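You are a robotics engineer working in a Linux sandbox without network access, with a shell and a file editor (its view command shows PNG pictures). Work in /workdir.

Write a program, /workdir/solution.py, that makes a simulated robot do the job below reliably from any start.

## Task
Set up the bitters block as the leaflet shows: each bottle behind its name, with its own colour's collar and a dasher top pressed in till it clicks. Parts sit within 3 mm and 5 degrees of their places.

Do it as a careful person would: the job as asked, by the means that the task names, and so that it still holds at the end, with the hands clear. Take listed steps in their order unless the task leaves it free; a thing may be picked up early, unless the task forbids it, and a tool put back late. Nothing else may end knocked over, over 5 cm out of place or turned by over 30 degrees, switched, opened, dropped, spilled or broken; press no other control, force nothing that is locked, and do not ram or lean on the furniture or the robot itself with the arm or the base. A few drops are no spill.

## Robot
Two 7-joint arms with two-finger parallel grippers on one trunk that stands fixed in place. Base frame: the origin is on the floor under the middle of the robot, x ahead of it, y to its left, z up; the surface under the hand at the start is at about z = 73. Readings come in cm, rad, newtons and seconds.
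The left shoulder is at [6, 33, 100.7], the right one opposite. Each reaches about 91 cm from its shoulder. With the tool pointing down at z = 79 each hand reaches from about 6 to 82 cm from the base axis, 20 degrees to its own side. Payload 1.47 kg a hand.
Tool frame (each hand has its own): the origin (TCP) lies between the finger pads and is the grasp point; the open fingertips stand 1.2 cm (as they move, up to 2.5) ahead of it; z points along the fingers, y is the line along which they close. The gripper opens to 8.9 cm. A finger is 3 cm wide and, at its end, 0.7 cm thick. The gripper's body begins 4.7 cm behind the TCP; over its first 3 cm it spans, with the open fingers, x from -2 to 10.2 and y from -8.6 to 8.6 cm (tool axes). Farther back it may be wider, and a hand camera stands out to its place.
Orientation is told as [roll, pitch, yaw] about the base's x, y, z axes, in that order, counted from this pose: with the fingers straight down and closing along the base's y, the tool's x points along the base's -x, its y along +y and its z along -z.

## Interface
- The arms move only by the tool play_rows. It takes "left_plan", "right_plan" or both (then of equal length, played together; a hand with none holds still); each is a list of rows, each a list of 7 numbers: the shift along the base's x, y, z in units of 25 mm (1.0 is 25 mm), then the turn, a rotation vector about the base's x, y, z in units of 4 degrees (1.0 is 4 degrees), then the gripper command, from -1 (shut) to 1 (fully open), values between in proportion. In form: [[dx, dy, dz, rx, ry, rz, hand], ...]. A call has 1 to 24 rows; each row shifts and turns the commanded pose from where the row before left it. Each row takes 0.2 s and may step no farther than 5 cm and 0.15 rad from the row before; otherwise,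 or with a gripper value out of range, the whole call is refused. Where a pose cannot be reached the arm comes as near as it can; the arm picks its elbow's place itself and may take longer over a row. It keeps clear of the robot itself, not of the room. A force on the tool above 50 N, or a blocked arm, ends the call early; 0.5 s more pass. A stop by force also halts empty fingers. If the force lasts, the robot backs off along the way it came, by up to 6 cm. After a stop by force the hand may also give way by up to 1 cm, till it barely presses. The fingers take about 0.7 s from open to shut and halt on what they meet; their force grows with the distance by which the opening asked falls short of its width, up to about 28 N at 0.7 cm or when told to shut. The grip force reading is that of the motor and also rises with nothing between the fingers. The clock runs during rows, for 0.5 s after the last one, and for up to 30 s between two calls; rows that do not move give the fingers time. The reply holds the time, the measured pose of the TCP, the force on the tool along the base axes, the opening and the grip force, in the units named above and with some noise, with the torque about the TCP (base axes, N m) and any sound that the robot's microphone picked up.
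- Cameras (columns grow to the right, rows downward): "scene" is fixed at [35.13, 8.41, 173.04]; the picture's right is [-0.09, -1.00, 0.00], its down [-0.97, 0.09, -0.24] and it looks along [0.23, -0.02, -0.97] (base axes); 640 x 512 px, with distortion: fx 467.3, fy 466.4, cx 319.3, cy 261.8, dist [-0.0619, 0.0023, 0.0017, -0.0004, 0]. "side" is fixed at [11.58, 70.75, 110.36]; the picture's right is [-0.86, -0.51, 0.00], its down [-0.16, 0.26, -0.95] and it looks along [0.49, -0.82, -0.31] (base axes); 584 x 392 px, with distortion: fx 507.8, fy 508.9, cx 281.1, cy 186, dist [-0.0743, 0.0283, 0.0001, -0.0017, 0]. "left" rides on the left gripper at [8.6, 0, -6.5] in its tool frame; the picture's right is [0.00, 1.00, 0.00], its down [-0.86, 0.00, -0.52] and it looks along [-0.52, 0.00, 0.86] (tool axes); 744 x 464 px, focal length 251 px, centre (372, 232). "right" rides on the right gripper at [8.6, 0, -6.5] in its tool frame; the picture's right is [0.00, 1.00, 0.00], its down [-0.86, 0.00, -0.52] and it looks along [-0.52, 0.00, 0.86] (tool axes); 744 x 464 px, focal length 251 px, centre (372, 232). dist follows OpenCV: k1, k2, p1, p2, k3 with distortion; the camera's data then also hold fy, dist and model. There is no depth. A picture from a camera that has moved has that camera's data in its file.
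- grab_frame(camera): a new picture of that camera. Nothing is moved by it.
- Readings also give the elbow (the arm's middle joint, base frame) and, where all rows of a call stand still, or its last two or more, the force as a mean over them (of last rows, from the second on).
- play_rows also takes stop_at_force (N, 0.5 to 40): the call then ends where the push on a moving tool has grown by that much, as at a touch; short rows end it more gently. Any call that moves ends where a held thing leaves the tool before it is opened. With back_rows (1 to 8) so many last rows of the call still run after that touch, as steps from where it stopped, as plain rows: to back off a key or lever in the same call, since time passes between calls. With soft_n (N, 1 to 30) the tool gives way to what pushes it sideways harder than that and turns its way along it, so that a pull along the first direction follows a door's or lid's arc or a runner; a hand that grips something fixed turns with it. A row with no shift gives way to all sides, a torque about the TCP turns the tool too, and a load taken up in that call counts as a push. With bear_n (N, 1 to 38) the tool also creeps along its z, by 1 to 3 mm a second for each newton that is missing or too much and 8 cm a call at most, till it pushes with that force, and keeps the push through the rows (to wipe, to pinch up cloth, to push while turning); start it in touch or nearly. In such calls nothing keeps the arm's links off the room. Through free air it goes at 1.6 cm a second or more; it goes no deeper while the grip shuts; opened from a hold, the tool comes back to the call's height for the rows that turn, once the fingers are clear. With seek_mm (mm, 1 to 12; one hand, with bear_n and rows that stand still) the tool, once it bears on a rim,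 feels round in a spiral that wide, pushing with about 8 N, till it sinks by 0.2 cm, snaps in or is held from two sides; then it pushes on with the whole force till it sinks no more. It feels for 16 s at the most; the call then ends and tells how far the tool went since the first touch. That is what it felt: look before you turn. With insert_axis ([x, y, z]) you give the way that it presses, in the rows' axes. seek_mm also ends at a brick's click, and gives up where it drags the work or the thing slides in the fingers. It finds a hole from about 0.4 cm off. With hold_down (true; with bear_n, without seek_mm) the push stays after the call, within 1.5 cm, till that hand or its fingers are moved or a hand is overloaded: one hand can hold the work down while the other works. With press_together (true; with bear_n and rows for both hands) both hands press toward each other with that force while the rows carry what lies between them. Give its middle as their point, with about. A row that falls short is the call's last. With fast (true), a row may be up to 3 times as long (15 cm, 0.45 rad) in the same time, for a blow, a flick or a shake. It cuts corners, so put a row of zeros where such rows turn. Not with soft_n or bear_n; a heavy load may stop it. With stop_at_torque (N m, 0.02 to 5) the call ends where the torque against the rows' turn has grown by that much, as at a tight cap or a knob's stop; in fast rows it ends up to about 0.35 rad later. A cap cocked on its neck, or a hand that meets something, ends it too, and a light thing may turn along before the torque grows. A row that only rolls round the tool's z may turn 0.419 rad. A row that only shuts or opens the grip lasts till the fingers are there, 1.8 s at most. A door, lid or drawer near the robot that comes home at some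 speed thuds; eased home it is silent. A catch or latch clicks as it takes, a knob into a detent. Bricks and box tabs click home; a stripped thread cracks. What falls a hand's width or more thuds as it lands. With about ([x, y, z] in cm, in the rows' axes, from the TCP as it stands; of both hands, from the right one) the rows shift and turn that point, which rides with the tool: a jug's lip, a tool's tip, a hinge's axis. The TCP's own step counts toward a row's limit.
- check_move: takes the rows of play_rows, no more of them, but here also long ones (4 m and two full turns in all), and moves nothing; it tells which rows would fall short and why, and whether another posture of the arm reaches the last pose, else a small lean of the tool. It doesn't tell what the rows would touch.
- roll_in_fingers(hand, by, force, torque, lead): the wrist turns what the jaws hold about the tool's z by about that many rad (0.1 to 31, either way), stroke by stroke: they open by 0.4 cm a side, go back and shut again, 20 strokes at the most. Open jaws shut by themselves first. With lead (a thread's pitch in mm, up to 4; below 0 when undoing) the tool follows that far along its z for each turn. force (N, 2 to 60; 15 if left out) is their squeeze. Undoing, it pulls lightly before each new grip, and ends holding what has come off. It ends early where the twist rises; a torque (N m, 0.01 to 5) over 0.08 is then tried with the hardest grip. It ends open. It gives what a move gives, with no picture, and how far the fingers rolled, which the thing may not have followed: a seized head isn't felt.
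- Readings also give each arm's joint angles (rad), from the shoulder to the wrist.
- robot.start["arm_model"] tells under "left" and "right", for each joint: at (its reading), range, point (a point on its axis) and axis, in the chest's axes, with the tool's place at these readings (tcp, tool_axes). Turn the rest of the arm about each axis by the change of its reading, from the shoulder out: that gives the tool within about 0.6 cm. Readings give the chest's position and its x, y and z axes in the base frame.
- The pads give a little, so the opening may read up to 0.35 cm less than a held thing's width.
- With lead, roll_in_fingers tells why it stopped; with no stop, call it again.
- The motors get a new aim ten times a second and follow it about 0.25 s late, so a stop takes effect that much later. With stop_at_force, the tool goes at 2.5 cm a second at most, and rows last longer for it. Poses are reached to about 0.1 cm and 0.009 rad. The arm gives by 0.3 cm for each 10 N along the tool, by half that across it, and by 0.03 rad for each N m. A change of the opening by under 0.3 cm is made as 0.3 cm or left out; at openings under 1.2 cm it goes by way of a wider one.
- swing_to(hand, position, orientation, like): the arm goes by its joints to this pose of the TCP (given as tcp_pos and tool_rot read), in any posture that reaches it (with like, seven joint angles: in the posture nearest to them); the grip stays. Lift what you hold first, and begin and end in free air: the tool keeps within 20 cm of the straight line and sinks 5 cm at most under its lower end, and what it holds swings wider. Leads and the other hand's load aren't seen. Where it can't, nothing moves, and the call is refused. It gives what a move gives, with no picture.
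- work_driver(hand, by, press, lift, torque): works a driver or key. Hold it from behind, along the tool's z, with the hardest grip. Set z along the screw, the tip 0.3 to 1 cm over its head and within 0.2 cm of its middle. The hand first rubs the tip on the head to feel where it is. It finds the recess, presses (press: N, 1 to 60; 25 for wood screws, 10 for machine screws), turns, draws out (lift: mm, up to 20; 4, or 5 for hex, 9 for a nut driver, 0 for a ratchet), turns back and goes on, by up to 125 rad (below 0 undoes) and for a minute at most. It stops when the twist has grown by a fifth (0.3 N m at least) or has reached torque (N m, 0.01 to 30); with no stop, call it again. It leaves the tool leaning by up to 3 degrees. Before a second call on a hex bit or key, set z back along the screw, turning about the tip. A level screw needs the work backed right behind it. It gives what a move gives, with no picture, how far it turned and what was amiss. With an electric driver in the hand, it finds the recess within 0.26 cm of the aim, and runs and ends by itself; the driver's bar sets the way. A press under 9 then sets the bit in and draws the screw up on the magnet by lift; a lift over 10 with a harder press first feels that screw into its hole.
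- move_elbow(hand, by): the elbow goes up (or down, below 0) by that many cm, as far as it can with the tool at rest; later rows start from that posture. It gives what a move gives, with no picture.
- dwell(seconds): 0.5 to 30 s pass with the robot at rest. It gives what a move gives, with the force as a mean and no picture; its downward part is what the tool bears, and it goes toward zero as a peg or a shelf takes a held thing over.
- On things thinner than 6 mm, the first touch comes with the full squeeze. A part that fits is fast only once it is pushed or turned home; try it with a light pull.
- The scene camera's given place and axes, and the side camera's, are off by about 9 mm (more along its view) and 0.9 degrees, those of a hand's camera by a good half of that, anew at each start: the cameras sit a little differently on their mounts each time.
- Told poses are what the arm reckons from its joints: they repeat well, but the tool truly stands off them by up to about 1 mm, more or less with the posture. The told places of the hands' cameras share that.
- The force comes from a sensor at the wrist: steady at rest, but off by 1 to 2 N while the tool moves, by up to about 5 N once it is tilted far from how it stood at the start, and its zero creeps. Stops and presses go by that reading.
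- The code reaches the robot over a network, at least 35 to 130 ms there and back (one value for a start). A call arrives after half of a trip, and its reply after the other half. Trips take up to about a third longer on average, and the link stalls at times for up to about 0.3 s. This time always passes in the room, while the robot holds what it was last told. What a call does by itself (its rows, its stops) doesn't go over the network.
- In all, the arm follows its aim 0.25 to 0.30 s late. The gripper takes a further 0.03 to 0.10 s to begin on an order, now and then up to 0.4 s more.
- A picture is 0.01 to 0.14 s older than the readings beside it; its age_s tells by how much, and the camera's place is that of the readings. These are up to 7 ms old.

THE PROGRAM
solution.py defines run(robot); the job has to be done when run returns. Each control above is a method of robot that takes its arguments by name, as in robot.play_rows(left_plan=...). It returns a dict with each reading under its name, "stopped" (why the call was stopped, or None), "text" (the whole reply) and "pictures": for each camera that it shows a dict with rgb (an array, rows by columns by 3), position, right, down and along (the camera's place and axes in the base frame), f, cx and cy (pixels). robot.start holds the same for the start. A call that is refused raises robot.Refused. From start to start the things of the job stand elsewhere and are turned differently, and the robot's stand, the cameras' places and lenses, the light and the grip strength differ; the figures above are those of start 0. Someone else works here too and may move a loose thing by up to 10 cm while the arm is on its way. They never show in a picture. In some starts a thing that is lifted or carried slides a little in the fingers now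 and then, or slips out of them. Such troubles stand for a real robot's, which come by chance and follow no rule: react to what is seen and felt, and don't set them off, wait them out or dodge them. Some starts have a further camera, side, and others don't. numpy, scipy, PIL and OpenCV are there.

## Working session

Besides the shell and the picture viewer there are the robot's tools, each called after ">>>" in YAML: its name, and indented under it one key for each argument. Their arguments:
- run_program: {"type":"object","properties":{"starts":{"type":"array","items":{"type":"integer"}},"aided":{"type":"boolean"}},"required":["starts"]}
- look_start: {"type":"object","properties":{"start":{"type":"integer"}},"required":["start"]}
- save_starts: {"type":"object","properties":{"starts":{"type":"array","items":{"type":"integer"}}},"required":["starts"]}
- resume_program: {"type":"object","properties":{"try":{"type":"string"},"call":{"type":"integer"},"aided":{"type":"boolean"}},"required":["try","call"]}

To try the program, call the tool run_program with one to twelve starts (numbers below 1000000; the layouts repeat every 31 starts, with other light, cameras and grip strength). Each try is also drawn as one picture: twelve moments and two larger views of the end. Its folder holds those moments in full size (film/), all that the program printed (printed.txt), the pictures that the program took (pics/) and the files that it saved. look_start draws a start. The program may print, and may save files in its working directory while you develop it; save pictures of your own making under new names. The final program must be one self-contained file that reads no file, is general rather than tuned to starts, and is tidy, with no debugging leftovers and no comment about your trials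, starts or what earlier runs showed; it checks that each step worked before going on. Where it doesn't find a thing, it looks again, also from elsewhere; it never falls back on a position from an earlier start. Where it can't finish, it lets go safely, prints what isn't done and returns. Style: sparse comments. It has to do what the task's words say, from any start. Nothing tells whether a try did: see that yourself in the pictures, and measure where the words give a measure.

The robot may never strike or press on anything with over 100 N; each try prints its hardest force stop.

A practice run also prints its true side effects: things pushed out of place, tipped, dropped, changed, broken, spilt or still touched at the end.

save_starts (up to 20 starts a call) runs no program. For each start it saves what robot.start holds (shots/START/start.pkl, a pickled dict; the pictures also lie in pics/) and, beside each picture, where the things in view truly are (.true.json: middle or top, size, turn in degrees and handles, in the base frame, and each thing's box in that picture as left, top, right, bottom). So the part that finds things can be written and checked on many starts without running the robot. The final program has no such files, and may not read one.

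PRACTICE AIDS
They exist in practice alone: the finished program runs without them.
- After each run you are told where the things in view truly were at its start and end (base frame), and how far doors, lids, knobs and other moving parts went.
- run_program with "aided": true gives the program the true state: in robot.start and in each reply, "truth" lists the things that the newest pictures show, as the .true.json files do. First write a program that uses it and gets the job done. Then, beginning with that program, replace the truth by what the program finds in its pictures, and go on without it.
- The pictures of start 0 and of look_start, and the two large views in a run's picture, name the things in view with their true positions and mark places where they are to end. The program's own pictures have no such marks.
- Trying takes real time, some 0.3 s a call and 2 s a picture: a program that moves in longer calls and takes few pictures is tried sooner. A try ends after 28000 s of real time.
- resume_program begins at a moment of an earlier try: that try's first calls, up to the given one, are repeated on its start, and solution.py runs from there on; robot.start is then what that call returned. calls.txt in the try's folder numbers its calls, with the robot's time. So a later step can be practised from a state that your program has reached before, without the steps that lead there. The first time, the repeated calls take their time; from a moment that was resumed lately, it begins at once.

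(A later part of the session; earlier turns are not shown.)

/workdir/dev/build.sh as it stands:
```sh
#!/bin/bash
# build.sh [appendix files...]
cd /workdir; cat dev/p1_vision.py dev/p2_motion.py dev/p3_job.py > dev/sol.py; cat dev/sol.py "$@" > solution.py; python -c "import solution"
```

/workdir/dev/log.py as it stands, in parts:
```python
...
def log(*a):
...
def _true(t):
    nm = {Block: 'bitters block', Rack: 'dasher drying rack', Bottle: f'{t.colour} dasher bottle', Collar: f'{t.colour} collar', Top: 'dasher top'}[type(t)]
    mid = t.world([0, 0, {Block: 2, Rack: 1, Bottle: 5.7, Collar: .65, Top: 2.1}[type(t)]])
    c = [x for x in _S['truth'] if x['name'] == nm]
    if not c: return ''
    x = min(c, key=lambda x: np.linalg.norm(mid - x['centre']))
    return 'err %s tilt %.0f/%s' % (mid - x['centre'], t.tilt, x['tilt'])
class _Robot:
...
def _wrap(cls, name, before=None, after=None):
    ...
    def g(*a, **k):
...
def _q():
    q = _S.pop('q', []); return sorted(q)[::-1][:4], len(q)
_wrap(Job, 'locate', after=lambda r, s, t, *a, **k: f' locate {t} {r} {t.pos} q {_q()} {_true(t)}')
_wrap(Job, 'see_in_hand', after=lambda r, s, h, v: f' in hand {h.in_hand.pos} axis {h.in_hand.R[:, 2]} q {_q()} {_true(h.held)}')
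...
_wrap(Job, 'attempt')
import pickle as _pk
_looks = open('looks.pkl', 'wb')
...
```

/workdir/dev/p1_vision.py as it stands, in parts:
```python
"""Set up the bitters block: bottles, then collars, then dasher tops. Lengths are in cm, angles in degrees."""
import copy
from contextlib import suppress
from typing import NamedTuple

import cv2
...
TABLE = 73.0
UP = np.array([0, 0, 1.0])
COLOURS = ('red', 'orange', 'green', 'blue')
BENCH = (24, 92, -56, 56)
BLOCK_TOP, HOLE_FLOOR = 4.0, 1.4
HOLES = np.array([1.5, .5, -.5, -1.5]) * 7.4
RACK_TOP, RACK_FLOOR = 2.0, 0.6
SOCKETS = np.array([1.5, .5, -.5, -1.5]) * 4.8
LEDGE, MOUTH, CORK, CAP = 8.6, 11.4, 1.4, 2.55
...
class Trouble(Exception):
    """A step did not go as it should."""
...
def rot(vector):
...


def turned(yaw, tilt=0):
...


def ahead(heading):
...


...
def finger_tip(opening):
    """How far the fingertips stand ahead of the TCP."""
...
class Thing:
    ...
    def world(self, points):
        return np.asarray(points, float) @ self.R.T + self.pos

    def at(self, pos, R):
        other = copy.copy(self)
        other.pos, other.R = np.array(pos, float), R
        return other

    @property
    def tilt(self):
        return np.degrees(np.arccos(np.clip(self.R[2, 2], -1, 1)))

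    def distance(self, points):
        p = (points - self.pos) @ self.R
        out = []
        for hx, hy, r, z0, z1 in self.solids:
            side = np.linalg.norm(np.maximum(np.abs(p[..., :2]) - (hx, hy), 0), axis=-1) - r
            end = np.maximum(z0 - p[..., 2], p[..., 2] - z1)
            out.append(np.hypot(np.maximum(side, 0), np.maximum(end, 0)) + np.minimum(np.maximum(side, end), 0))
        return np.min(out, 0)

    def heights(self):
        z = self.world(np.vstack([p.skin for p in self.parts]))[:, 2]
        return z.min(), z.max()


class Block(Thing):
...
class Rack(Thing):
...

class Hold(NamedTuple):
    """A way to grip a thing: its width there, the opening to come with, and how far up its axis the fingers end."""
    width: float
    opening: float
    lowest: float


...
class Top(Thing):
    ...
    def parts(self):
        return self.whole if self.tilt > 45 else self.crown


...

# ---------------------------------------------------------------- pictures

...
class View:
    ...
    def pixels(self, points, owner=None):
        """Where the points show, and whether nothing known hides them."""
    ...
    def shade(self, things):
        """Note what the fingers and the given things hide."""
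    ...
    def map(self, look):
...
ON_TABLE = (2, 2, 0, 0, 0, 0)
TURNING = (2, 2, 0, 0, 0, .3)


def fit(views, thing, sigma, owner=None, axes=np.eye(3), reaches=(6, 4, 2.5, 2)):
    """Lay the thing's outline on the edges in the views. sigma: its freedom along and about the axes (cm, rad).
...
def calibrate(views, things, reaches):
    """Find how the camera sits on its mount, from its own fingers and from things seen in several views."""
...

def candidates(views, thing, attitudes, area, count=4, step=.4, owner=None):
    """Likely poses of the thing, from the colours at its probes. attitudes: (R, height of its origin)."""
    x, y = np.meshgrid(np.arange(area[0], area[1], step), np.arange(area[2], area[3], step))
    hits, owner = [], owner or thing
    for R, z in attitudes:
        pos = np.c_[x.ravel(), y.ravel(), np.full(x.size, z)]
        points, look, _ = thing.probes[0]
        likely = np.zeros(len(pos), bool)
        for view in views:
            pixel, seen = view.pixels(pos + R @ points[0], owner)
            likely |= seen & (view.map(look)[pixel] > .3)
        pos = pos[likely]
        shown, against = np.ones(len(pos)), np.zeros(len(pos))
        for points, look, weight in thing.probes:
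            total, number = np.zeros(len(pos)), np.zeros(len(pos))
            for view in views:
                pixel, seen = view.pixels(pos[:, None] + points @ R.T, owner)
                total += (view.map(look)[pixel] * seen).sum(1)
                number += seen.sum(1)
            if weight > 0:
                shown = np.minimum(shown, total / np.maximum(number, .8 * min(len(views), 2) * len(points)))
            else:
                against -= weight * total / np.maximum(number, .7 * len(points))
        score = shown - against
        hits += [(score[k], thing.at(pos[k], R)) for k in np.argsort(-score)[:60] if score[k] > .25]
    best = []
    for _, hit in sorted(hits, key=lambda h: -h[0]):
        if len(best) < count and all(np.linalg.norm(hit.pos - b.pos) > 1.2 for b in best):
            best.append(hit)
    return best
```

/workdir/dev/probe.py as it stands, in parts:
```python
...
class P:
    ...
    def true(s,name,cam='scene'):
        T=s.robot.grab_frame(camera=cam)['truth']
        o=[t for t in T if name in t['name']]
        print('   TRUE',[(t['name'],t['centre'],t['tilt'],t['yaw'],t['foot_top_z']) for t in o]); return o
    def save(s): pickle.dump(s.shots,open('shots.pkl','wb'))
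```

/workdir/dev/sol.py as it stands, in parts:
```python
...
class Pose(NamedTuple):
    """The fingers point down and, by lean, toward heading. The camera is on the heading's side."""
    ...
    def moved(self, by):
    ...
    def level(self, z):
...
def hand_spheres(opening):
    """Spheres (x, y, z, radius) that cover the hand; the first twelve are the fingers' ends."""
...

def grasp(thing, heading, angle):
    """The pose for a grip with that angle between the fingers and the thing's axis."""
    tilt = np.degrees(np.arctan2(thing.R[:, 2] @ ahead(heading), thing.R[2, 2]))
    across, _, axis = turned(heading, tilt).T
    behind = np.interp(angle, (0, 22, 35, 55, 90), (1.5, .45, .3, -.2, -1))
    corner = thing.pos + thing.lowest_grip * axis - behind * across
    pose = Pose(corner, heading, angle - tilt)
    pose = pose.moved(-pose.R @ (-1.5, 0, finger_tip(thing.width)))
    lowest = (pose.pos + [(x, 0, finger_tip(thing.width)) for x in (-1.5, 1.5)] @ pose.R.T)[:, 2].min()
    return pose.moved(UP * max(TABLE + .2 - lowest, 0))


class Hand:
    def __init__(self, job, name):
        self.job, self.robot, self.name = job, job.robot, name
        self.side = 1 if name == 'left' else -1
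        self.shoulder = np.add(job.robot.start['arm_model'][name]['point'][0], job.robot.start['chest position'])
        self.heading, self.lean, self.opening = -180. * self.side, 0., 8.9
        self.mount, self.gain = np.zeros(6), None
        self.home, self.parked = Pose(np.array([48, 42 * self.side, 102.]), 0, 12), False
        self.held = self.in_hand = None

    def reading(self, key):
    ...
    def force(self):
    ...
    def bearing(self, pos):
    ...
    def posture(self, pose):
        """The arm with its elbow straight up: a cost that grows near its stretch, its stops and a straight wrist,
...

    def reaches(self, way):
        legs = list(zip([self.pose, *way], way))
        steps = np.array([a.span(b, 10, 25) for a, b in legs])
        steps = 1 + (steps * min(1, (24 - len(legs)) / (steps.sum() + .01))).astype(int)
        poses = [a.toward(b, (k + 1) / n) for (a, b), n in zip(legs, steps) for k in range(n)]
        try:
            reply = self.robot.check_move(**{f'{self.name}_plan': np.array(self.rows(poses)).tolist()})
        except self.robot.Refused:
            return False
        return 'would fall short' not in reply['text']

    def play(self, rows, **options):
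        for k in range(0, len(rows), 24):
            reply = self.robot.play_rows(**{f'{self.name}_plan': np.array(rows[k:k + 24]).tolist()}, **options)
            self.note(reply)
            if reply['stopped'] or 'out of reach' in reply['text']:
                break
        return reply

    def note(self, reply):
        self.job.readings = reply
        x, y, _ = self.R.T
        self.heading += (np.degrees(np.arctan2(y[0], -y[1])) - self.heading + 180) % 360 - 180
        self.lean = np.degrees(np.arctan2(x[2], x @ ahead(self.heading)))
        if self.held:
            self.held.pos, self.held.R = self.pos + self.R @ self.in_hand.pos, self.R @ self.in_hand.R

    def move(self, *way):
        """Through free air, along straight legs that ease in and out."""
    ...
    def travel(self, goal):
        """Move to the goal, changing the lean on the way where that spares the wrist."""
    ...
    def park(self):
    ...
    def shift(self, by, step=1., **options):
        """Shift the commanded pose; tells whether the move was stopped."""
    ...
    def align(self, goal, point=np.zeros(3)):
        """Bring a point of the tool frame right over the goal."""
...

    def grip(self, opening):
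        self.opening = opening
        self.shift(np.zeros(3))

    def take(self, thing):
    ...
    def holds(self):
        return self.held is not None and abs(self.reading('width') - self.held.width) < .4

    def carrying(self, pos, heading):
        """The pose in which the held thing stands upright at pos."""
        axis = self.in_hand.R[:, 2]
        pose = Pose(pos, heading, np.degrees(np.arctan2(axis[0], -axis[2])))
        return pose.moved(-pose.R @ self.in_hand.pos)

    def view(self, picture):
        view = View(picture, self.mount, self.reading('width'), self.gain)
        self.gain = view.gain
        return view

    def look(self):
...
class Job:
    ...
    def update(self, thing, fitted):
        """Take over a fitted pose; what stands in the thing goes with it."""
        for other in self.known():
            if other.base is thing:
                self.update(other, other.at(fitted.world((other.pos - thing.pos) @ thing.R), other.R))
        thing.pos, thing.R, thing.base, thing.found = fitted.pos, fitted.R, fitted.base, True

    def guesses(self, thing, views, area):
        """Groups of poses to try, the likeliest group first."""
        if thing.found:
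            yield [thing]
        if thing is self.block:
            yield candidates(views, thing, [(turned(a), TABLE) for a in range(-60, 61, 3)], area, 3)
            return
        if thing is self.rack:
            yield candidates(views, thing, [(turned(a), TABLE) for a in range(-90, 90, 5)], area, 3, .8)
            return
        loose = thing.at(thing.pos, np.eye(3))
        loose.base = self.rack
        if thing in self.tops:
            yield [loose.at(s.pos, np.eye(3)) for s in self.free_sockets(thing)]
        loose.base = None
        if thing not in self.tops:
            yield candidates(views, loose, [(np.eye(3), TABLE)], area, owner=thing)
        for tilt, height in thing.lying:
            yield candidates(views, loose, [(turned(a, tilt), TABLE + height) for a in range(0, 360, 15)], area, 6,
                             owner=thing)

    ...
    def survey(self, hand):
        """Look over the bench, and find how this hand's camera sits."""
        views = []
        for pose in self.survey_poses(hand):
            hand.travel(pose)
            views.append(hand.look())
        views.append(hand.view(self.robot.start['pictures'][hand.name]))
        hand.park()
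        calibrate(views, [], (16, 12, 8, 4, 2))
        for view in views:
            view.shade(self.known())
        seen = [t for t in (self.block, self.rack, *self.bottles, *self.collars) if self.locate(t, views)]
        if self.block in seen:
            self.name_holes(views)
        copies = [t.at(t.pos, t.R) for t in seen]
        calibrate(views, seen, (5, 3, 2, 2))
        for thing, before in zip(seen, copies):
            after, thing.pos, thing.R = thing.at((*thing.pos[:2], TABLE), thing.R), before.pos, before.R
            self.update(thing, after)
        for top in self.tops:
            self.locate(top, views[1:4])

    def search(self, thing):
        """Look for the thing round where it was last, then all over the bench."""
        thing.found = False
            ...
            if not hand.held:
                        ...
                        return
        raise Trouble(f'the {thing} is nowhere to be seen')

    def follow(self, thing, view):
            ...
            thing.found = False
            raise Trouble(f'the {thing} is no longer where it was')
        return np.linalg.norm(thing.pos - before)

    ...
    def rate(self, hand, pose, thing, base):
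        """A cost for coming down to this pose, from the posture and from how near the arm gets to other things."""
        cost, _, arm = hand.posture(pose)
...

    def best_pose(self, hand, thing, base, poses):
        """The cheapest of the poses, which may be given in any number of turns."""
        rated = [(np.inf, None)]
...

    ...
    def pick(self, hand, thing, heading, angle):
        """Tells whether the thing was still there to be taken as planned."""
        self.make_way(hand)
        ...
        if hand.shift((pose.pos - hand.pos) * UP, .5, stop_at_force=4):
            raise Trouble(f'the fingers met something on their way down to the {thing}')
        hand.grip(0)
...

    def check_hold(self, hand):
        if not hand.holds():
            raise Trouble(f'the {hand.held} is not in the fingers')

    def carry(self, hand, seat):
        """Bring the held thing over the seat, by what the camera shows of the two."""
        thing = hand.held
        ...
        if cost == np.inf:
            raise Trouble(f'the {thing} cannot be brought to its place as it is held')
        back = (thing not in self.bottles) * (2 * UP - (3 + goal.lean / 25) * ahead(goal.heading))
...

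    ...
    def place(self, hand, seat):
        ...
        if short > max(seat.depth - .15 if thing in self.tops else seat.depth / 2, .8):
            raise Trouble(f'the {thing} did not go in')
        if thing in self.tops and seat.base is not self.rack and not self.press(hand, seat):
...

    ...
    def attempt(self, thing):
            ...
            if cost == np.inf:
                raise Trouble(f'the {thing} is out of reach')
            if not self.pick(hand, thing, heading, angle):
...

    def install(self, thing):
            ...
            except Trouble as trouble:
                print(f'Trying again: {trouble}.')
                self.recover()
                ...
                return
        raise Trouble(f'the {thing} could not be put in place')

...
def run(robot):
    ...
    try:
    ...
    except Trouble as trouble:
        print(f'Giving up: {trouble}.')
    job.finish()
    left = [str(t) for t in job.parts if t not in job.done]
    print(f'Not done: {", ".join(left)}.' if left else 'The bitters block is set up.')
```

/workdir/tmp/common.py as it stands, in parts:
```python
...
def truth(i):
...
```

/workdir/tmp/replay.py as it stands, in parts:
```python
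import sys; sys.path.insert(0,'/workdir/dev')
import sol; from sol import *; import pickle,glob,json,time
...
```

```bash
cd /workdir && cp dev/p2_motion.py tmp/p2_old.py && cp dev/p3_job.py tmp/p3_old.py && python - <<'EOF'
import re
p='dev/p1_vision.py'; s=open(p).read()
s=s.replace('''        return np.degrees(np.arccos(np.clip(self.R[2, 2], -1, 1)))

''','''        return np.degrees(np.arccos(np.clip(self.R[2, 2], -1, 1)))

    @property
    def lies(self):
        return self.tilt > 45

    @property
    def azimuth(self):
        return np.degrees(np.arctan2(self.R[1, 2], self.R[0, 2]))

''')
s=s.replace('''        return self.whole if self.tilt > 45 else self.crown''','''        return self.whole if self.lies else self.crown''')
s=s.replace('''class Hold(NamedTuple):''','''class Leaflet(Thing):
    """The room taken by the leaflet, which leans back behind the block."""
    solids = [(15, 21, 0, -20, 30)]

    def stand_behind(self, block):
        self.R = turned(0, 27)
        self.pos = block.pos + (13, 0, 0) + self.R @ (15, 0, 0)


class Hold(NamedTuple):''')
open(p,'w').write(s)

p='dev/p2_motion.py'; s=open(p).read()
a=s.index('def grasp('); b=s.index('class Hand:')
s=s[:a]+'''def grasp(thing, hold, heading, slant):
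    """The pose for a grip in which the fingers stand at that slant to the thing's axis."""
    if thing.lies:
        heading += (thing.azimuth - heading + 90) % 180 - 90
    tilt = np.degrees(np.arctan2(thing.R[:, 2] @ ahead(heading), thing.R[2, 2]))
    across, _, axis = turned(heading, tilt).T
    side, tip = np.sign(slant), finger_tip(hold.width)
    behind = side * np.interp(abs(slant), (0, 22, 35, 55, 90), (1.5, .45, .3, -.2, -1))
    pose = Pose(thing.pos + hold.lowest * axis - behind * across, heading, slant - tilt)
    pose = pose.moved(-pose.R @ (-1.5 * side, 0, tip))
    lowest = (pose.pos + [(x, 0, tip) for x in (-1.5, 1.5)] @ pose.R.T)[:, 2].min()
    return pose.moved(UP * max(TABLE + .2 - lowest, 0))


'''+s[b:]
a=s.index('    def reaches('); b=s.index('    def play(')
s=s[:a]+s[b:]
s=s.replace("self.held = self.in_hand = None","self.held = self.hold = self.in_hand = None\n        self.clicked = False")
s=s.replace('''        self.job.readings = reply
''','''        self.job.readings = reply
        self.clicked |= any(word in str(reply.get('heard')) for word in ('snap', 'click'))
''')
s=s.replace('''    def grip(self, opening):''','''    def bear(self, force, rows, **options):
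        """Push straight down with that force."""
        self.play([[0] * 6 + [self.opening / 4.45 - 1]] * rows, bear_n=force, insert_axis=[0, 0, -1], **options)

    def grip(self, opening):''')
s=s.replace("abs(self.reading('width') - self.held.width) < .4","abs(self.reading('width') - self.hold.width) < .45")
a=s.index('    def carrying('); b=s.index('    def view(')
s=s[:a]+'''    @property
    def slant(self):
        axis = self.in_hand.R[:, 2]
        return np.degrees(np.arctan2(axis[0], -axis[2]))

    def carrying(self, pos, tilt, heading):
        """The pose that has the held thing at pos, with that tilt."""
        pose = Pose(pos, heading, self.slant - np.sign(self.slant) * tilt)
        return pose.moved(-pose.R @ self.in_hand.pos)

'''+s[b:]
open(p,'w').write(s)
EOF
cat > dev/p3_job.py <<'EOF'


# ---------------------------------------------------------------- the job

SURE = .38
SURVEY = [((50, 24, 101), -110, 15), ((54, 12, 100), -35, 25), ((54, 0, 95), -80, 25), ((54, 2, 95), 40, 18),
          ((60, 25, 98), 20, 25)]
HEADINGS = range(-135, 136, 15)
SLANTS = (14, 20, 26, 32, 38, 44, 50)
SHOULDERS = Hold(1.4, 3.7, CAP)


class Seat(NamedTuple):
    """Where a thing goes: a point of its base (or of the bench), so far under the rim, and its tilt there."""
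    base: Thing
    point: tuple
    depth: float = 0
    tilt: float = 0

    @property
    def pos(self):
        return self.base.world(self.point) if self.base else np.array(self.point)

    def headings(self, slant):
        return np.add((-15, 0, 15), 180 * (slant < 0)) if self.tilt else range(-180, 180, 15)


class Plan(NamedTuple):
    cost: float = np.inf
    hand: Hand = None
    hold: Hold = None
    heading: float = 0
    slant: float = 0
    seat: Seat = None


def cheapest(options):
    return min(options, key=lambda option: option[0])


class Job:
    def __init__(self, robot):
        self.robot, self.readings = robot, robot.start
        self.hands = [Hand(self, 'left'), Hand(self, 'right')]
        self.block, self.rack, self.leaflet = Block(), Rack(), Leaflet()
        self.bottles, self.collars, self.tops = ([kind(c) for c in COLOURS] for kind in (Bottle, Collar, Top))
        self.parts = self.bottles + self.collars + self.tops
        self.done = set()

    def known(self):
        return [t for t in (self.block, self.rack, *self.parts) if t.found]

    def obstacles(self, thing):
        return [t for t in (*self.known(), self.leaflet) if t is not thing]

    def seat(self, thing):
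        bottle = self.bottles[COLOURS.index(thing.colour)]
        if thing is bottle:
            return Seat(self.block, (0, self.block.holes[thing.colour], HOLE_FLOOR), BLOCK_TOP - HOLE_FLOOR)
        depth = CORK if thing in self.tops else MOUTH - LEDGE
        return Seat(bottle, (0, 0, MOUTH - depth), depth)

    def is_seated(self, thing):
        return thing in self.parts and thing.found and thing.base is self.seat(thing).base

    def free_sockets(self, top):
        seats = [Seat(self.rack, (0, y, RACK_FLOOR), RACK_TOP - RACK_FLOOR) for y in SOCKETS if self.rack.found]
        return sorted((s for s in seats if self.is_free(top.at(s.pos, np.eye(3)), top)), key=lambda s: -s.pos[1])

    def is_free(self, guess, thing):
        middle = guess.world([0, 0, guess.middle])
        return all(t.distance(middle) > .3 for t in self.obstacles(thing))

    def ceiling(self):
        return max(TABLE + MOUTH, *(t.heights()[1] for t in self.known() if all(t is not h.held for h in self.hands)))

    # ------------------------------------------------------------ finding

    def update(self, thing, fitted):
        """Take over a fitted pose; what stands in the thing goes with it."""
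        for other in self.known():
            if other.base is thing:
                self.update(other, other.at(fitted.world((other.pos - thing.pos) @ thing.R), other.R))
        thing.pos, thing.R, thing.base, thing.found = fitted.pos, fitted.R, fitted.base, True

    def guesses(self, thing, views, area):
        """Groups of poses to try, the likeliest group first."""
        if thing.found:
            yield [thing]
        if thing not in self.parts:
            turns, step = (range(-60, 61, 3), .4) if thing is self.block else (range(-90, 90, 5), .8)
            yield candidates(views[-3:], thing, [(turned(a), TABLE) for a in turns], area, 3, step)
            return
        loose = thing.at(thing.pos, np.eye(3))
        if thing in self.tops:
            loose.base = self.rack
            yield from ([loose.at(s.pos, np.eye(3))] for s in self.free_sockets(thing))
        loose.base = None

        def free(pos, R):
            return np.min([t.distance(pos + R[:, 2] * thing.middle) for t in self.obstacles(thing)], 0) > .3
        if thing not in self.tops:
            yield candidates(views, loose, [(np.eye(3), TABLE)], area, owner=thing, free=free)
        attitudes = [(turned(a, tilt), TABLE + height) for tilt, height in thing.lying for a in range(0, 360, 15)]
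        yield candidates(views[-4:], loose, attitudes, area, 12, owner=thing, free=free)

    def sighting(self, thing, views, area=BENCH, sure=SURE):
        """A copy of the thing at the pose that the views show, or None."""
        if self.is_seated(thing):
            fitted, quality = fit(views, thing.at(self.seat(thing).pos, np.eye(3)), SEATED, thing)
            return fitted if quality > .22 else None
        for guesses in self.guesses(thing, views, area):
            fits = [fit(views, g, TURNING if g.lies or thing not in self.parts else ON_TABLE, thing) for g in guesses]
            for fitted, quality in sorted(fits, key=lambda f: -f[1]):
                if quality > sure and (thing not in self.parts or fitted.base or self.is_free(fitted, thing)):
                    return fitted

    def locate(self, thing, views, area=BENCH):
        fitted = self.sighting(thing, views, area)
        if fitted:
            self.update(thing, fitted)
            for view in views:
                view.shade(self.known())
            if thing is self.block and len(thing.holes) < 4:
                self.name_holes(views)
                self.leaflet.stand_behind(thing)
        return bool(fitted)

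    def name_holes(self, views):
        def shown(colour, y):
            strip = self.block.world([(-3.3, y + d, BLOCK_TOP) for d in np.linspace(-1.5, 1.5, 7)])
            return sum((v.map(colour)[pixel] * seen).sum() for v in views for pixel, seen in [v.pixels(strip, self.block)])
        order = linear_sum_assignment([[shown(c, y) for c in COLOURS] for y in HOLES], maximize=True)[1]
        self.block.name_holes([COLOURS[k] for k in order])

    def survey_poses(self, hand):
        return [Pose(np.multiply(pos, (1., hand.side, 1)), heading * hand.side, lean) for pos, heading, lean in SURVEY]

    def survey(self, hand):
        """Look over the bench, and find how this hand's camera sits."""
        views = [hand.view(self.robot.start['pictures'][hand.name])]
        for pose in self.survey_poses(hand):
            hand.travel(pose)
            views.append(hand.look())
        hand.park()
        views.insert(1, views.pop())
        marks = (self.block, self.rack, *self.bottles, *self.collars)
        calibrate(views, [], (16, 12, 8, 4, 2))
        for reaches in ((6, 4, 3, 2), (3, 2, 2)):
            for view in views:
                view.shade(self.known())
            seen = [s for t in marks if (s := self.sighting(t, views, sure=.25))]
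            for view in views:
                view.shade(seen)
            calibrate(views, seen, reaches)
        for view in views:
            view.shade(self.known())
        for thing in (*marks, *self.tops):
            self.locate(thing, views)

    def search(self, thing):
        """Look for the thing round where it was last, then all over the bench."""
        thing.found, thing.base = False, None
        for hand in sorted(self.hands, key=lambda h: -h.side * thing.pos[1]):
            if hand.held:
                continue
            self.make_way(hand)
            hand.opening, views = 8.9, []
            near = [Pose(np.r_[thing.pos[:2] - 5 * ahead(h)[:2], 96], h, 25) for h in hand.bearing(thing.pos) + (-45, 45)]
            for pose in [p for p in near if self.rate(hand, p, thing, thing, 8.9) < 12] + self.survey_poses(hand)[::-1]:
                hand.travel(pose)
                views.append(hand.look())
                if len(views) > 1:
                    if thing in self.tops:
                        self.locate(self.rack, views[-2:])
                    if self.locate(thing, views[-3:]):
                        return
        raise Trouble(f'the {thing} is nowhere to be seen')

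    def glance(self, thing, view):
        """Find the thing, and what it stands in, again in a fresh view."""
        if thing.base:
            self.glance(thing.base, view)
        return self.locate(thing, [view], np.add(thing.pos[[0, 0, 1, 1]], (-14, 14, -14, 14)))

    def has_moved(self, thing, view):
        axis = [(0, 0, 0), (0, 0, 4)]
        before = thing.world(axis)
        if not self.glance(thing, view):
            thing.found = False
            raise Trouble(f'the {thing} is no longer where it was')
        return np.linalg.norm(thing.world(axis) - before, axis=1).max() > 1

    def see_in_hand(self, hand, view):
        """Find how the held thing sits in the fingers: it may have slid down, or swung between them."""
        thing, fits = hand.held, []
        pivot = thing.world([0, 0, thing.middle])
        for swing, freedom, doubt in ((0, .01, 0), (0, .08, .12), (.15, .08, .15), (-.15, .08, .15)):
            R = rot(hand.R[:, 1] * swing)
            for slide in (0, .35, .7):
                start = thing.at(pivot + R @ (thing.pos - pivot) - UP * slide, R @ thing.R)
                fitted, quality = fit([view], start, (.3, .08, .3, .015, freedom, 0), thing, hand.R)
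                fits.append((doubt + slide / 15 - quality, fitted))
        doubt, fitted = cheapest(fits)
        if doubt < -.2:
            thing.pos, thing.R = fitted.pos, fitted.R
            hand.take(thing)

    # ------------------------------------------------------------ planning

    def rate(self, hand, pose, thing, base, opening):
        """A cost for coming down to this pose, from the posture and from how near the arm gets to other things."""
        cost, _, arm = hand.posture(pose)
        if arm is None or pose.pos[1] * hand.side < -27:
            return np.inf
        spheres = hand_spheres(opening)
        points = np.vstack([pose.pos + spheres[:, :3] @ pose.R.T, arm[:, :3]])
        radii = np.r_[spheres[:, 3], arm[:, 3]]
        gaps = [(points[:, 2] - radii - TABLE + 1)[12:]]
        gaps += [(t.distance(points) - radii)[12 * (t is base):] for t in self.obstacles(thing)]
        gap = np.concatenate(gaps).min()
        high = pose.level(max(pose.pos[2], 103 if thing in self.bottles else 95))
        return cost + hand.posture(high)[0] + (max(1.2 - gap, 0) / .4) ** 2 if gap > -.2 else np.inf

    def best_pose(self, hand, poses, thing, base, opening):
        """The cheapest of the poses, which may be given in any number of turns."""
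        rated = []
        for pose in poses:
            off = (pose.heading - hand.bearing(pose.pos) + 180) % 360 - 180
            pose = pose._replace(heading=hand.bearing(pose.pos) + off)
            rated.append((self.rate(hand, pose, thing, base, opening) + (off / 120) ** 2, pose))
        return cheapest(rated)

    def grips(self, thing, holds, slants):
        """The ways to come at the thing, each at its best heading."""
        for hand, hold, slant in product(self.hands, holds, slants):
            headings = [thing.azimuth + 180 * (slant < 0)] if thing.lies else HEADINGS
            poses = [grasp(thing, hold, h, slant) for h in headings]
            cost, pose = self.best_pose(hand, poses, thing, thing.base, hold.opening)
            if cost < 40:
                strain = (pose.lean / 25 if thing.lies else (slant - 24) / 15) ** 2
                yield Plan(cost + strain + .5 * hand.parked, hand, hold, pose.heading, slant)

    def plan(self, thing, seat):
        """The best grip for bringing the thing to the seat."""
        slants, plans = thing.tilt + np.arange(-30, 21, 5) if thing.lies else SLANTS, [Plan()]
        if thing.lies and not seat.base:
            slants = np.r_[slants, -slants]
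        for plan in self.grips(thing, thing.holds if seat.tilt else thing.holds[:1], slants):
            poses = [grasp(thing.at(seat.pos, turned(h, np.sign(plan.slant) * seat.tilt)), plan.hold, h, plan.slant)
                     for h in seat.headings(plan.slant)]
            cost = self.best_pose(plan.hand, poses, thing, seat.base, plan.hold.opening)[0]
            plans.append(plan._replace(cost=plan.cost + cost, seat=seat))
        return cheapest(plans)

    def resting_places(self, thing):
        """Free places that both hands reach: one to stand in, one to lie in."""
        spots = np.array([(x, y, TABLE + .5) for x in range(40, 60) for y in range(-18, 19)], float)
        room = np.min([t.distance(spots) for t in self.obstacles(thing)], 0)
        x, y, _ = spots[np.argmax(np.minimum(room, 8) - .1 * np.linalg.norm(spots[:, :2] - (52, 0), axis=1))]
        tilt, height = thing.lying[0]
        standing = [Seat(None, (x, y, TABLE))]
        if thing in self.tops:
            standing = sorted(self.free_sockets(thing), key=lambda s: abs(s.pos[1]))[:1]
        return standing + [Seat(None, (x - thing.middle / 2, y, TABLE + height), 0, tilt)]

    def route(self, thing):
        """Straight to the thing's seat if that goes well, else by way of a place where it can be taken anew."""
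        plans = [self.plan(thing, self.seat(thing))]
        for rest in self.resting_places(thing):
            worthwhile = thing.lies or not rest.tilt and np.linalg.norm(rest.pos - thing.pos) > 6
            if worthwhile and cheapest(plans).cost > 14:
                plan = self.plan(thing, rest)
                plans.append(plan._replace(cost=plan.cost + 10))
        return cheapest(plans)

    # ------------------------------------------------------------ handling

    def make_way(self, hand):
        for other in self.hands:
            if other is not hand:
                other.park()
        hand.parked = False

    def safe_height(self, hand):
        return self.ceiling() + 1.5 + max(3, np.linalg.norm(hand.in_hand.pos) if hand.held else 0)

    def rise(self, hand):
        if hand.pos[2] < self.safe_height(hand) - .5:
            hand.move(hand.pose.level(self.safe_height(hand)))

    def approach(self, thing, plan):
        """Come right over the thing, looking at it twice. Returns the pose for the grip, or None if it has moved."""
        if plan.cost == np.inf:
            raise Trouble(f'the {thing} is out of reach')
        hand = plan.hand
        self.make_way(hand)
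        hand.opening = plan.hold.opening
        pose = grasp(thing, plan.hold, plan.heading, plan.slant)
        for go, height in ((hand.travel, max(self.ceiling() + 5, pose.pos[2] + 6)), (hand.move, pose.pos[2] + 3.5)):
            go(pose.level(height))
            if self.has_moved(thing, hand.look()):
                return self.rise(hand)
            pose = grasp(thing, plan.hold, plan.heading, plan.slant)
        if thing.lies:
            hand.move(pose.level(hand.pos[2]))
        hand.align(pose.pos)
        return pose

    def pick(self, thing, plan):
        """Tells whether the thing was still there to be taken as planned."""
        hand, pose = plan.hand, self.approach(thing, plan)
        if not pose:
            return False
        if hand.shift((pose.pos - hand.pos) * UP, .5, stop_at_force=4):
            raise Trouble(f'the fingers met something on their way down to the {thing}')
        hand.grip(0)
        middle = thing.world([0, 0, thing.middle])
        thing.pos, thing.base = thing.pos - hand.R[:, 1] * ((middle - hand.pos) @ hand.R[:, 1]), None
        hand.hold, hand.clicked = plan.hold, False
        hand.take(thing)
        self.check_hold(hand)
        return True

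    def check_hold(self, hand):
        if not hand.holds():
            raise Trouble(f'the {hand.held} is not in the fingers')

    def carry(self, hand, seat):
        """Bring the held thing over the seat, by what the camera shows of the two."""
        thing = hand.held
        self.make_way(hand)
        self.rise(hand)
        self.check_hold(hand)
        poses = [hand.carrying(seat.pos, seat.tilt, h) for h in seat.headings(hand.slant)]
        cost, goal = self.best_pose(hand, poses, thing, seat.base, hand.hold.opening)
        if cost == np.inf:
            raise Trouble(f'the {thing} cannot be brought to its place as it is held')
        back = (thing not in self.bottles and bool(seat.base)) * (2 * UP - (3 + goal.lean / 25) * ahead(goal.heading))
        watch = goal.moved(UP * (seat.depth + 1.3) + back)
        hand.travel(watch.level(max(watch.pos[2], hand.pos[2])))
        for _ in range(2):
            if seat.base and self.has_moved(seat.base, hand.look()):
                return self.carry(hand, seat)
            if hand.pos[2] < watch.pos[2] + 2:
                break
            hand.move(watch)
        self.check_hold(hand)
        self.see_in_hand(hand, hand.look())
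        hand.move(hand.carrying(seat.pos + UP * (seat.depth + 1), seat.tilt, goal.heading))
        hand.align(seat.pos, hand.in_hand.pos)

    def lower(self, hand, seat):
        """Down till it touches; tells whether that is in the seat."""
        hand.shift(UP * (seat.pos[2] - hand.held.pos[2] - .7), .3, stop_at_force=6 if seat.base else 3)
        self.check_hold(hand)
        return hand.held.pos[2] - seat.pos[2] < (.7 if hand.held in self.tops else 1)

    def place(self, hand, seat):
        thing = hand.held
        self.carry(hand, seat)
        if not self.lower(hand, seat) and seat.base:
            hand.bear(10, 4, seek_mm=5)
            if not self.lower(hand, seat):
                raise Trouble(f'the {thing} did not go in')
        hand.held, thing.base = None, seat.base
        thing.pos, thing.R = seat.pos, turned(thing.azimuth, seat.tilt)
        hand.grip(hand.hold.opening)
        self.rise(hand)

    def press(self, top):
        """Push on the cap, with the spout between the fingers; tells whether it has clicked."""
        plan = cheapest([Plan(), *self.grips(top, [SHOULDERS], SLANTS[1:5])])
        hand, pose = plan.hand, self.approach(top, plan)
        if not pose:
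            return False
        hand.grip(SHOULDERS.width)
        hand.shift((pose.pos - hand.pos) * UP + UP, 1)
        hand.shift(-1.8 * UP, .25, stop_at_force=4)
        hand.bear(38, 15)
        hand.shift(3.5 * UP, .7)
        self.rise(hand)
        return any(h.clicked for h in self.hands)

    def recover(self):
        for hand in self.hands:
            if hand.held and not hand.holds():
                hand.held.found, hand.held = False, None
                hand.grip(min(max(hand.hold.opening, hand.reading('width') + 1), 8.9))
            if not hand.parked:
                self.rise(hand)

    def attempt(self, thing):
        """Go on with the thing from where it is; tells whether it is in place now."""
        seat = self.seat(thing)
        for needed in (self.block, seat.base, thing):
            if not needed.found:
                self.search(needed)
        hand = next((h for h in self.hands if h.held), None)
        if hand:
            self.place(hand, seat)
        elif not self.is_seated(thing):
            plan = self.route(thing)
            if self.pick(thing, plan):
                self.place(plan.hand, plan.seat)
        return self.is_seated(thing) and (thing not in self.tops or self.press(thing))

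    def install(self, thing):
        for hand in self.hands:
            hand.clicked = False
        for _ in range(10):
            try:
                if self.attempt(thing):
                    return self.done.add(thing)
            except Trouble as trouble:
                print(f'Trying again: {trouble}.')
                self.recover()
        raise Trouble(f'the {thing} could not be put in place')

    def work(self):
        for hand in self.hands:
            self.survey(hand)
        if not self.block.found:
            self.search(self.block)
        for thing in self.parts:
            self.install(thing)

    def finish(self):
        for hand in self.hands:
            hand.park()


def run(robot):
    job = Job(robot)
    try:
        job.work()
    except Trouble as trouble:
        print(f'Giving up: {trouble}.')
    job.finish()
    left = [str(t) for t in job.parts if t not in job.done]
    print(f'Not done: {", ".join(left)}.' if left else 'The bitters block is set up.')
EOF
python - <<'EOF'
p='/workdir/dev/p1_vision.py'; s=open(p).read()
s=s.replace("from contextlib import suppress\n","from contextlib import suppress\nfrom itertools import product\n")
s=s.replace("TURNING = (2, 2, 0, 0, 0, .3)\n","TURNING = (2, 2, 0, 0, 0, .3)\nSEATED = (.08, .08, 0, 0, 0, 0)\n")
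s=s.replace("count=4, step=.4, owner=None):","count=4, step=.4, owner=None, free=None):")
s=s.replace("        pos = pos[likely]\n","        pos = pos[likely]\n        if free:\n            pos = pos[free(pos, R)]\n")
s=s.replace("all(np.linalg.norm(hit.pos - b.pos) > 1.2 for b in best)","all(np.linalg.norm(hit.pos - b.pos) > 1.2 or abs(hit.tilt - b.tilt) > 5 for b in best)")
open(p,'w').write(s)
p='/workdir/dev/log.py'; s=open(p).read()
a=s.index("_wrap(Job, 'locate'"); b=s.index("import pickle as _pk")
s=s[:a]+'''_wrap(Job, 'sighting', after=lambda r, s, t, *a, **k: f' sight {t} {r.pos if r else None} q {_q()} {_true(r) if r else ""}')
_wrap(Job, 'see_in_hand', after=lambda r, s, h, v: f' in hand {h.in_hand.pos} axis {h.in_hand.R[:, 2]} q {_q()} {_true(h.held)}')
_wrap(Job, 'plan', after=lambda r, s, t, seat: f'PLAN {t} to {seat.base} tilt {seat.tilt}: {r.cost:.1f} {r.hand and r.hand.name} w {r.hold and r.hold.width} heading {r.heading:.0f} slant {r.slant:.0f}')
_wrap(Job, 'pick', after=lambda r, s, t, p: f' picked {r} {p.hand.in_hand.pos if r else ""}')
_wrap(Job, 'lower', after=lambda r, s, h, seat: f' lowered {r} {h.held.pos - seat.pos} heading {h.heading:.0f} lean {h.lean:.0f}')
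_wrap(Job, 'press', after=lambda r, s, t: f' pressed {r}')
_wrap(Job, 'survey', after=lambda r, s, h: f'SURVEY {h.name} {h.mount[:3]} {np.degrees(h.mount[3:])}')
_wrap(Job, 'search', before=lambda s, t: f'SEARCH {t}')
_wrap(Job, 'attempt')
'''+s[b:]
open(p,'w').write(s)
EOF
dev/build.sh dev/log.py; rm -f log.txt looks.pkl; cat > tmp/planall.py <<'EOF'
import sys; sys.path.insert(0,'/workdir/dev')
from sol import *; from common import *; import time
np.set_printoptions(precision=2,suppress=True,linewidth=200,legacy='1.25')
class R: pass
def job_from_truth(n):
    r=R(); r.start=start(n); j=Job(r); T=truth(n); tops=iter(j.tops)
    for t in sorted(T,key=lambda t:(t['tilt']>30,-t['centre'][1])):
        nm=t['name']; c=np.array(t['centre']); th=None
        if nm=='bitters block': th=j.block; th.R=turned(t['yaw']+90); th.name_holes(COLOURS)
        elif nm=='dasher drying rack': th=j.rack; th.R=turned(t['yaw']+90)
        elif nm=='dasher top':
            th=next(tops); th.base=j.rack if t['tilt']<30 else None
            if t['tilt']>30: print(t)
        elif nm.endswith(' collar') and nm.split()[0] in COLOURS: th=j.collars[COLOURS.index(nm.split()[0])]
        elif nm.endswith('dasher bottle'): th=j.bottles[COLOURS.index(nm.split()[0])]
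        if th: th.pos=np.r_[c[:2],t['foot_top_z'][0]]; th.found=True
    j.leaflet.stand_behind(j.block)
    return j
if __name__=='__main__':
  for n in map(int,sys.argv[1:]):
    j=job_from_truth(n); out=[]; t0=time.time()
    for th in j.parts:
        if not th.found: out.append('--'); continue
        s=j.seat(th)
        if not s.base.found: out.append('-b'); continue
        p=j.route(th); out.append('%s%.0f/%.0f/%.0f%s'%(p.hand.name[0] if p.hand else '?',p.cost,p.heading,p.slant,'' if p.seat==s else '*'))
        th.pos,th.base=s.pos,s.base
        if th in j.tops: p=cheapest([Plan(),*j.grips(th,[SHOULDERS],SLANTS[1:5])]); out.append('P%.0f/%.0f'%(p.cost,p.slant))
    print(n,j.block.pos[:2],' '.join(out),'%.0fs'%(time.time()-t0),flush=True)
EOF
cd tmp && python planall.py 0 18 4
```

```text
{'name': 'dasher top', 'centre': [50.3, -1.7, 74.4], 'size': [2.5, 2.5, 4.2], 'yaw': 152.0, 'tilt': 65, 'foot_top_z': [72.4, 76.4], 'box': [219, 167, 239, 194]}
0 [65.4 -1.2] r0/60/26 l0/15/20 l0/-60/26 r0/45/20 r1/105/20 r0/15/20 r0/-15/20 r0/-0/26 l0/-90/20 P0/26 l0/-90/20 P0/26 l0/-75/20 P0/26 r0/90/20 P0/20 16s
{'name': 'dasher top', 'centre': [56.4, -1.5, 74.4], 'size': [2.5, 2.5, 4.2], 'yaw': -34.0, 'tilt': 69, 'foot_top_z': [72.2, 76.5], 'box': [256, 217, 274, 232]}
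18 [68.1  3.4] l1/-60/32 l0/15/26 l0/30/20 r0/-15/20 l1/30/20 l1/60/20 r0/0/20 r0/-0/20 l0/15/20 P0/20 l0/-105/20 P0/26 l0/-90/20 P0/26 r6/60/20 P0/26 14s
4 [71.7  9.3] l0/-60/26 l0/-30/20 l0/45/26 r0/-15/26 l0/-60/20 l1/-60/20 r0/-15/26 r0/90/26 l0/30/20 P0/26 l0/-105/20 P0/20 l0/-105/20 P0/26 l0/-0/26 P0/26 14s
```

```bash
cd /workdir && python - <<'EOF'
p='dev/p3_job.py'; s=open(p).read()
s=s.replace('''        views = [hand.view(self.robot.start['pictures'][hand.name])]
        for pose in self.survey_poses(hand):
            hand.travel(pose)
            views.append(hand.look())
        hand.park()
        views.insert(1, views.pop())
''','''        views = []
        for pose in self.survey_poses(hand):
            hand.travel(pose)
            views.append(hand.look())
        views.append(hand.view(self.robot.start['pictures'][hand.name]))
        hand.park()
''')
s=s.replace('''            yield candidates(views[-3:], thing, [(turned(a), TABLE) for a in turns], area, 3, step)''','''            central = sorted(views, key=lambda v: abs(v.tool_pos[1]))[:3]
            yield candidates(central, thing, [(turned(a), TABLE) for a in turns], area, 3, step)''')
s=s.replace("candidates(views[-4:], loose","candidates(views, loose")
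open(p,'w').write(s)
EOF
dev/build.sh dev/log.py; rm -f log.txt looks.pkl
```

```text
(no output)
```

>>> run_program:
  starts: [0,18,4,9]
  aided: true

```text
start 0: the program ran to its end; ended at 508 s after 296 calls; force stops 0; side effects: none; picture: runs/013_start0/film.png
truly, at the start (base frame, cm): bitters block middle [65.4, -1.2, 75.0], turned -81.0 degrees; red dasher bottle middle [59.4, -25.6, 78.7], turned -93.0 degrees; red collar middle [42.4, 3.4, 73.6], turned -107.0 degrees; orange dasher bottle middle [69.4, 23.9, 78.7], turned -91.0 degrees; orange collar middle [49.7, 22.3, 73.6], turned -101.0 degrees; green dasher bottle middle [58.0, 21.6, 78.7], turned -29.0 degrees; green collar middle [47.6, 8.2, 73.6], turned 7.0 degrees; blue dasher bottle middle [67.1, -24.1, 78.7], turned -17.0 degrees; blue collar middle [55.2, 14.2, 73.6], turned -122.0 degrees; dasher top middle [50.3, -1.7, 74.4], turned 152.0 degrees; dasher top middle [51.3, -15.0, 75.7], turned -103.0 degrees; dasher top middle [50.2, -19.7, 75.7], turned -103.0 degrees; dasher top middle [49.1, -24.3, 75.7], turned -103.0 degrees; dasher drying rack middle [50.8, -17.3, 74.0], turned -103.0 degrees; tree arm middle [51.7, -38.4, 73.8], turned -88.0 degrees; tree arm middle [60.1, -38.3, 73.8], turned -93.0 degrees
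truly, at the end (base frame, cm): bitters block middle [65.4, -1.2, 75.0], turned -81.0 degrees; red dasher bottle middle [63.7, 9.7, 80.1], turned -140.0 degrees; red collar middle [63.7, 9.7, 83.6], turned -83.0 degrees; orange dasher bottle middle [64.8, 2.4, 80.1], turned -121.0 degrees; orange collar middle [64.9, 2.4, 83.6], turned -84.0 degrees; green dasher bottle middle [65.9, -4.8, 80.1], turned -25.0 degrees; green collar middle [65.9, -4.8, 83.6], turned 39.0 degrees; blue dasher bottle middle [67.1, -12.2, 80.1], turned -62.0 degrees; blue collar middle [67.0, -12.2, 83.6], turned -136.0 degrees; dasher top middle [67.1, -12.2, 86.5], turned -169.0 degrees; dasher top middle [63.7, 9.7, 86.5], turned -164.0 degrees; dasher top middle [64.8, 2.4, 86.5], turned -150.0 degrees; dasher top middle [65.9, -4.8, 86.5], turned -56.0 degrees; tree arm middle [51.7, -38.4, 73.8], turned -88.0 degrees; tree arm middle [60.1, -38.3, 73.8], turned -93.0 degrees; tree arm middle [51.4, -54.2, 73.8], turned -91.0 degrees
Trying again: the right arm did not get where it should: stopped in row 5 (right hand): the held thing left the tool; the commanded pose is now the measured one.
The bitters block is set up.

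start 18: the program ran to its end; ended at 534 s after 300 calls; force stops 0; side effects: none; picture: runs/013_start18/film.png
truly, at the start (base frame, cm): bitters block middle [68.1, 3.4, 75.0], turned -84.0 degrees; red dasher bottle middle [61.7, -19.2, 78.7], turned 99.0 degrees; red collar middle [47.6, 5.8, 73.6], turned -14.0 degrees; orange dasher bottle middle [78.1, 28.2, 78.7], turned -97.0 degrees; orange collar middle [57.2, 27.0, 73.6], turned -73.0 degrees; green dasher bottle middle [64.6, 26.9, 78.7], turned -75.0 degrees; green collar middle [53.1, 11.9, 73.6], turned -111.0 degrees; blue dasher bottle middle [69.3, -19.3, 78.7], turned -15.0 degrees; blue collar middle [47.3, 16.4, 73.6], turned -72.0 degrees; dasher top middle [56.4, -1.5, 74.4], turned -34.0 degrees; dasher top middle [52.0, -8.9, 75.7], turned -122.0 degrees; dasher top middle [49.5, -13.0, 75.7], turned -122.0 degrees; dasher top middle [47.0, -17.1, 75.7], turned -122.0 degrees; dasher drying rack middle [50.8, -11.0, 74.0], turned -122.0 degrees; tree arm middle [56.7, -33.3, 73.8], turned -88.0 degrees; tree arm middle [65.1, -33.3, 73.8], turned -93.0 degrees
truly, at the end (base frame, cm): bitters block middle [68.1, 3.3, 75.0], turned -84.0 degrees; red dasher bottle middle [66.9, 14.3, 80.1], turned 96.0 degrees; red collar middle [66.9, 14.4, 83.6], turned 46.0 degrees; orange dasher bottle middle [67.6, 7.0, 80.1], turned -169.0 degrees; orange collar middle [67.7, 7.0, 83.6], turned -164.0 degrees; green dasher bottle middle [68.4, -0.3, 80.1], turned -141.0 degrees; green collar middle [68.4, -0.4, 83.6], turned -60.0 degrees; blue dasher bottle middle [69.2, -7.7, 80.1], turned 19.0 degrees; blue collar middle [69.2, -7.8, 83.6], turned -55.0 degrees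; dasher top middle [69.2, -7.7, 86.5], turned -78.0 degrees; dasher top middle [66.9, 14.3, 86.5], turned -153.0 degrees; dasher top middle [67.6, 7.0, 86.5], turned -47.0 degrees; dasher top middle [68.4, -0.3, 86.5], turned -66.0 degrees; tree arm middle [56.4, -49.2, 73.8], turned -91.0 degrees; tree arm middle [56.7, -33.3, 73.8], turned -88.0 degrees; tree arm middle [65.6, -49.1, 73.8], turned -87.0 degrees
The bitters block is set up.

start 4: the program ran to its end; ended at 449 s after 279 calls; force stops 0; side effects: none; picture: runs/013_start4/film.png
truly, at the start (base frame, cm): bitters block middle [71.7, 9.3, 75.0], turned -86.0 degrees; red dasher bottle middle [63.3, -12.3, 78.7], turned -161.0 degrees; red collar middle [61.2, 29.2, 73.6], turned -94.0 degrees; orange dasher bottle middle [71.3, 31.2, 78.7], turned -93.0 degrees; orange collar middle [53.3, 36.0, 73.6], turned -93.0 degrees; green dasher bottle middle [63.8, 36.6, 78.7], turned 9.0 degrees; green collar middle [61.3, 2.7, 73.6], turned -112.0 degrees; blue dasher bottle middle [61.7, -5.1, 78.7], turned 4.0 degrees; blue collar middle [49.7, 24.5, 73.6], turned -99.0 degrees; dasher top middle [54.1, 1.7, 75.7], turned -115.0 degrees; dasher top middle [52.0, -2.7, 75.7], turned -115.0 degrees; dasher top middle [50.0, -7.0, 75.7], turned -115.0 degrees; dasher top middle [47.9, -11.3, 75.7], turned -115.0 degrees; dasher drying rack middle [51.0, -4.8, 74.0], turned -115.0 degrees; tree arm middle [56.7, -28.3, 73.8], turned -88.0 degrees; tree arm middle [65.1, -28.3, 73.8], turned -93.0 degrees
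truly, at the end (base frame, cm): bitters block middle [71.8, 9.3, 75.0], turned -86.0 degrees; red dasher bottle middle [70.9, 20.4, 80.1], turned -145.0 degrees; red collar middle [71.0, 20.3, 83.6], turned -35.0 degrees; orange dasher bottle middle [71.5, 12.9, 80.1], turned -79.0 degrees; orange collar middle [71.5, 12.9, 83.6], turned -50.0 degrees; green dasher bottle middle [72.0, 5.6, 80.1], turned -37.0 degrees; green collar middle [72.0, 5.6, 83.6], turned -173.0 degrees; blue dasher bottle middle [72.6, -1.8, 80.1], turned -26.0 degrees; blue collar middle [72.6, -1.8, 83.6], turned -143.0 degrees; dasher top middle [70.9, 20.4, 86.5], turned -160.0 degrees; dasher top middle [71.5, 12.9, 86.5], turned -27.0 degrees; dasher top middle [72.0, 5.6, 86.5], turned -40.0 degrees; dasher top middle [72.6, -1.8, 86.5], turned -146.0 degrees; tree arm middle [56.4, -44.2, 73.8], turned -91.0 degrees; tree arm middle [56.7, -28.3, 73.8], turned -88.0 degrees; tree arm middle [65.6, -44.1, 73.8], turned -87.0 degrees
Trying again: the left arm did not get where it should: stopped in row 2 (left hand): the held thing left the tool; the commanded pose is now the measured one.
The bitters block is set up.

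start 9: the program ran to its end; ended at 570 s after 335 calls; force stops 0; side effects: none; picture: runs/013_start9/film.png
truly, at the start (base frame, cm): bitters block middle [66.2, -1.9, 75.0], turned -96.0 degrees; red dasher bottle middle [50.8, -18.1, 78.7], turned -66.0 degrees; red collar middle [56.5, 10.1, 73.6], turned 170.0 degrees; orange dasher bottle middle [72.7, 22.4, 78.7], turned -55.0 degrees; orange collar middle [40.8, 19.8, 73.6], turned -100.0 degrees; green dasher bottle middle [64.2, 20.3, 78.7], turned -64.0 degrees; green collar middle [56.9, -8.2, 73.6], turned -99.0 degrees; blue dasher bottle middle [68.4, -27.2, 78.7], turned -38.0 degrees; blue collar middle [47.6, 15.9, 73.6], turned 136.0 degrees; dasher top middle [39.5, 7.4, 75.7], turned -75.0 degrees; dasher top middle [40.7, 2.7, 75.7], turned -75.0 degrees; dasher top middle [41.9, -1.9, 75.7], turned -75.0 degrees; dasher top middle [43.1, -6.6, 75.7], turned -75.0 degrees; dasher drying rack middle [41.3, 0.4, 74.0], turned -75.0 degrees; tree arm middle [51.7, -38.4, 73.8], turned -88.0 degrees; tree arm middle [60.1, -38.3, 73.8], turned -93.0 degrees
truly, at the end (base frame, cm): bitters block middle [66.2, -1.9, 75.0], turned -96.0 degrees; red dasher bottle middle [67.2, 9.1, 80.1], turned -35.0 degrees; red collar middle [67.2, 9.1, 83.6], turned -167.0 degrees; orange dasher bottle middle [66.5, 1.7, 80.1], turned -88.0 degrees; orange collar middle [66.5, 1.7, 83.6], turned -176.0 degrees; green dasher bottle middle [65.8, -5.6, 80.1], turned -157.0 degrees; green collar middle [65.8, -5.6, 83.6], turned -84.0 degrees; blue dasher bottle middle [65.1, -12.9, 80.1], turned 40.0 degrees; blue collar middle [65.0, -12.9, 83.6], turned -179.0 degrees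; dasher top middle [67.2, 9.1, 86.5], turned -150.0 degrees; dasher top middle [66.5, 1.7, 86.5], turned -152.0 degrees; dasher top middle [65.8, -5.6, 86.5], turned -148.0 degrees; dasher top middle [57.9, -34.9, 74.4], turned -154.0 degrees; tree arm middle [51.6, -38.4, 73.8], turned -87.0 degrees; tree arm middle [60.2, -38.3, 73.8], turned -94.0 degrees; tree arm middle [51.4, -54.2, 73.8], turned -91.0 degrees
Trying again: the left arm did not get where it should: stopped in row 5 (left hand): the held thing left the tool; the commanded pose is now the measured one.
Trying again: the right arm did not get where it should: stopped in row 9 (right hand): the held thing left the tool; the commanded pose is now the measured one.
Trying again: the fingers met something on their way down to the blue top.
Trying again: the fingers met something on their way down to the blue top.
Trying again: the fingers met something on their way down to the blue top.
Trying again: the fingers met something on their way down to the blue top.
Trying again: the fingers met something on their way down to the blue top.
Trying again: the fingers met something on their way down to the blue top.
Trying again: the fingers met something on their way down to the blue top.
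Giving up: the blue top could not be put in place.
Not done: blue top.
```

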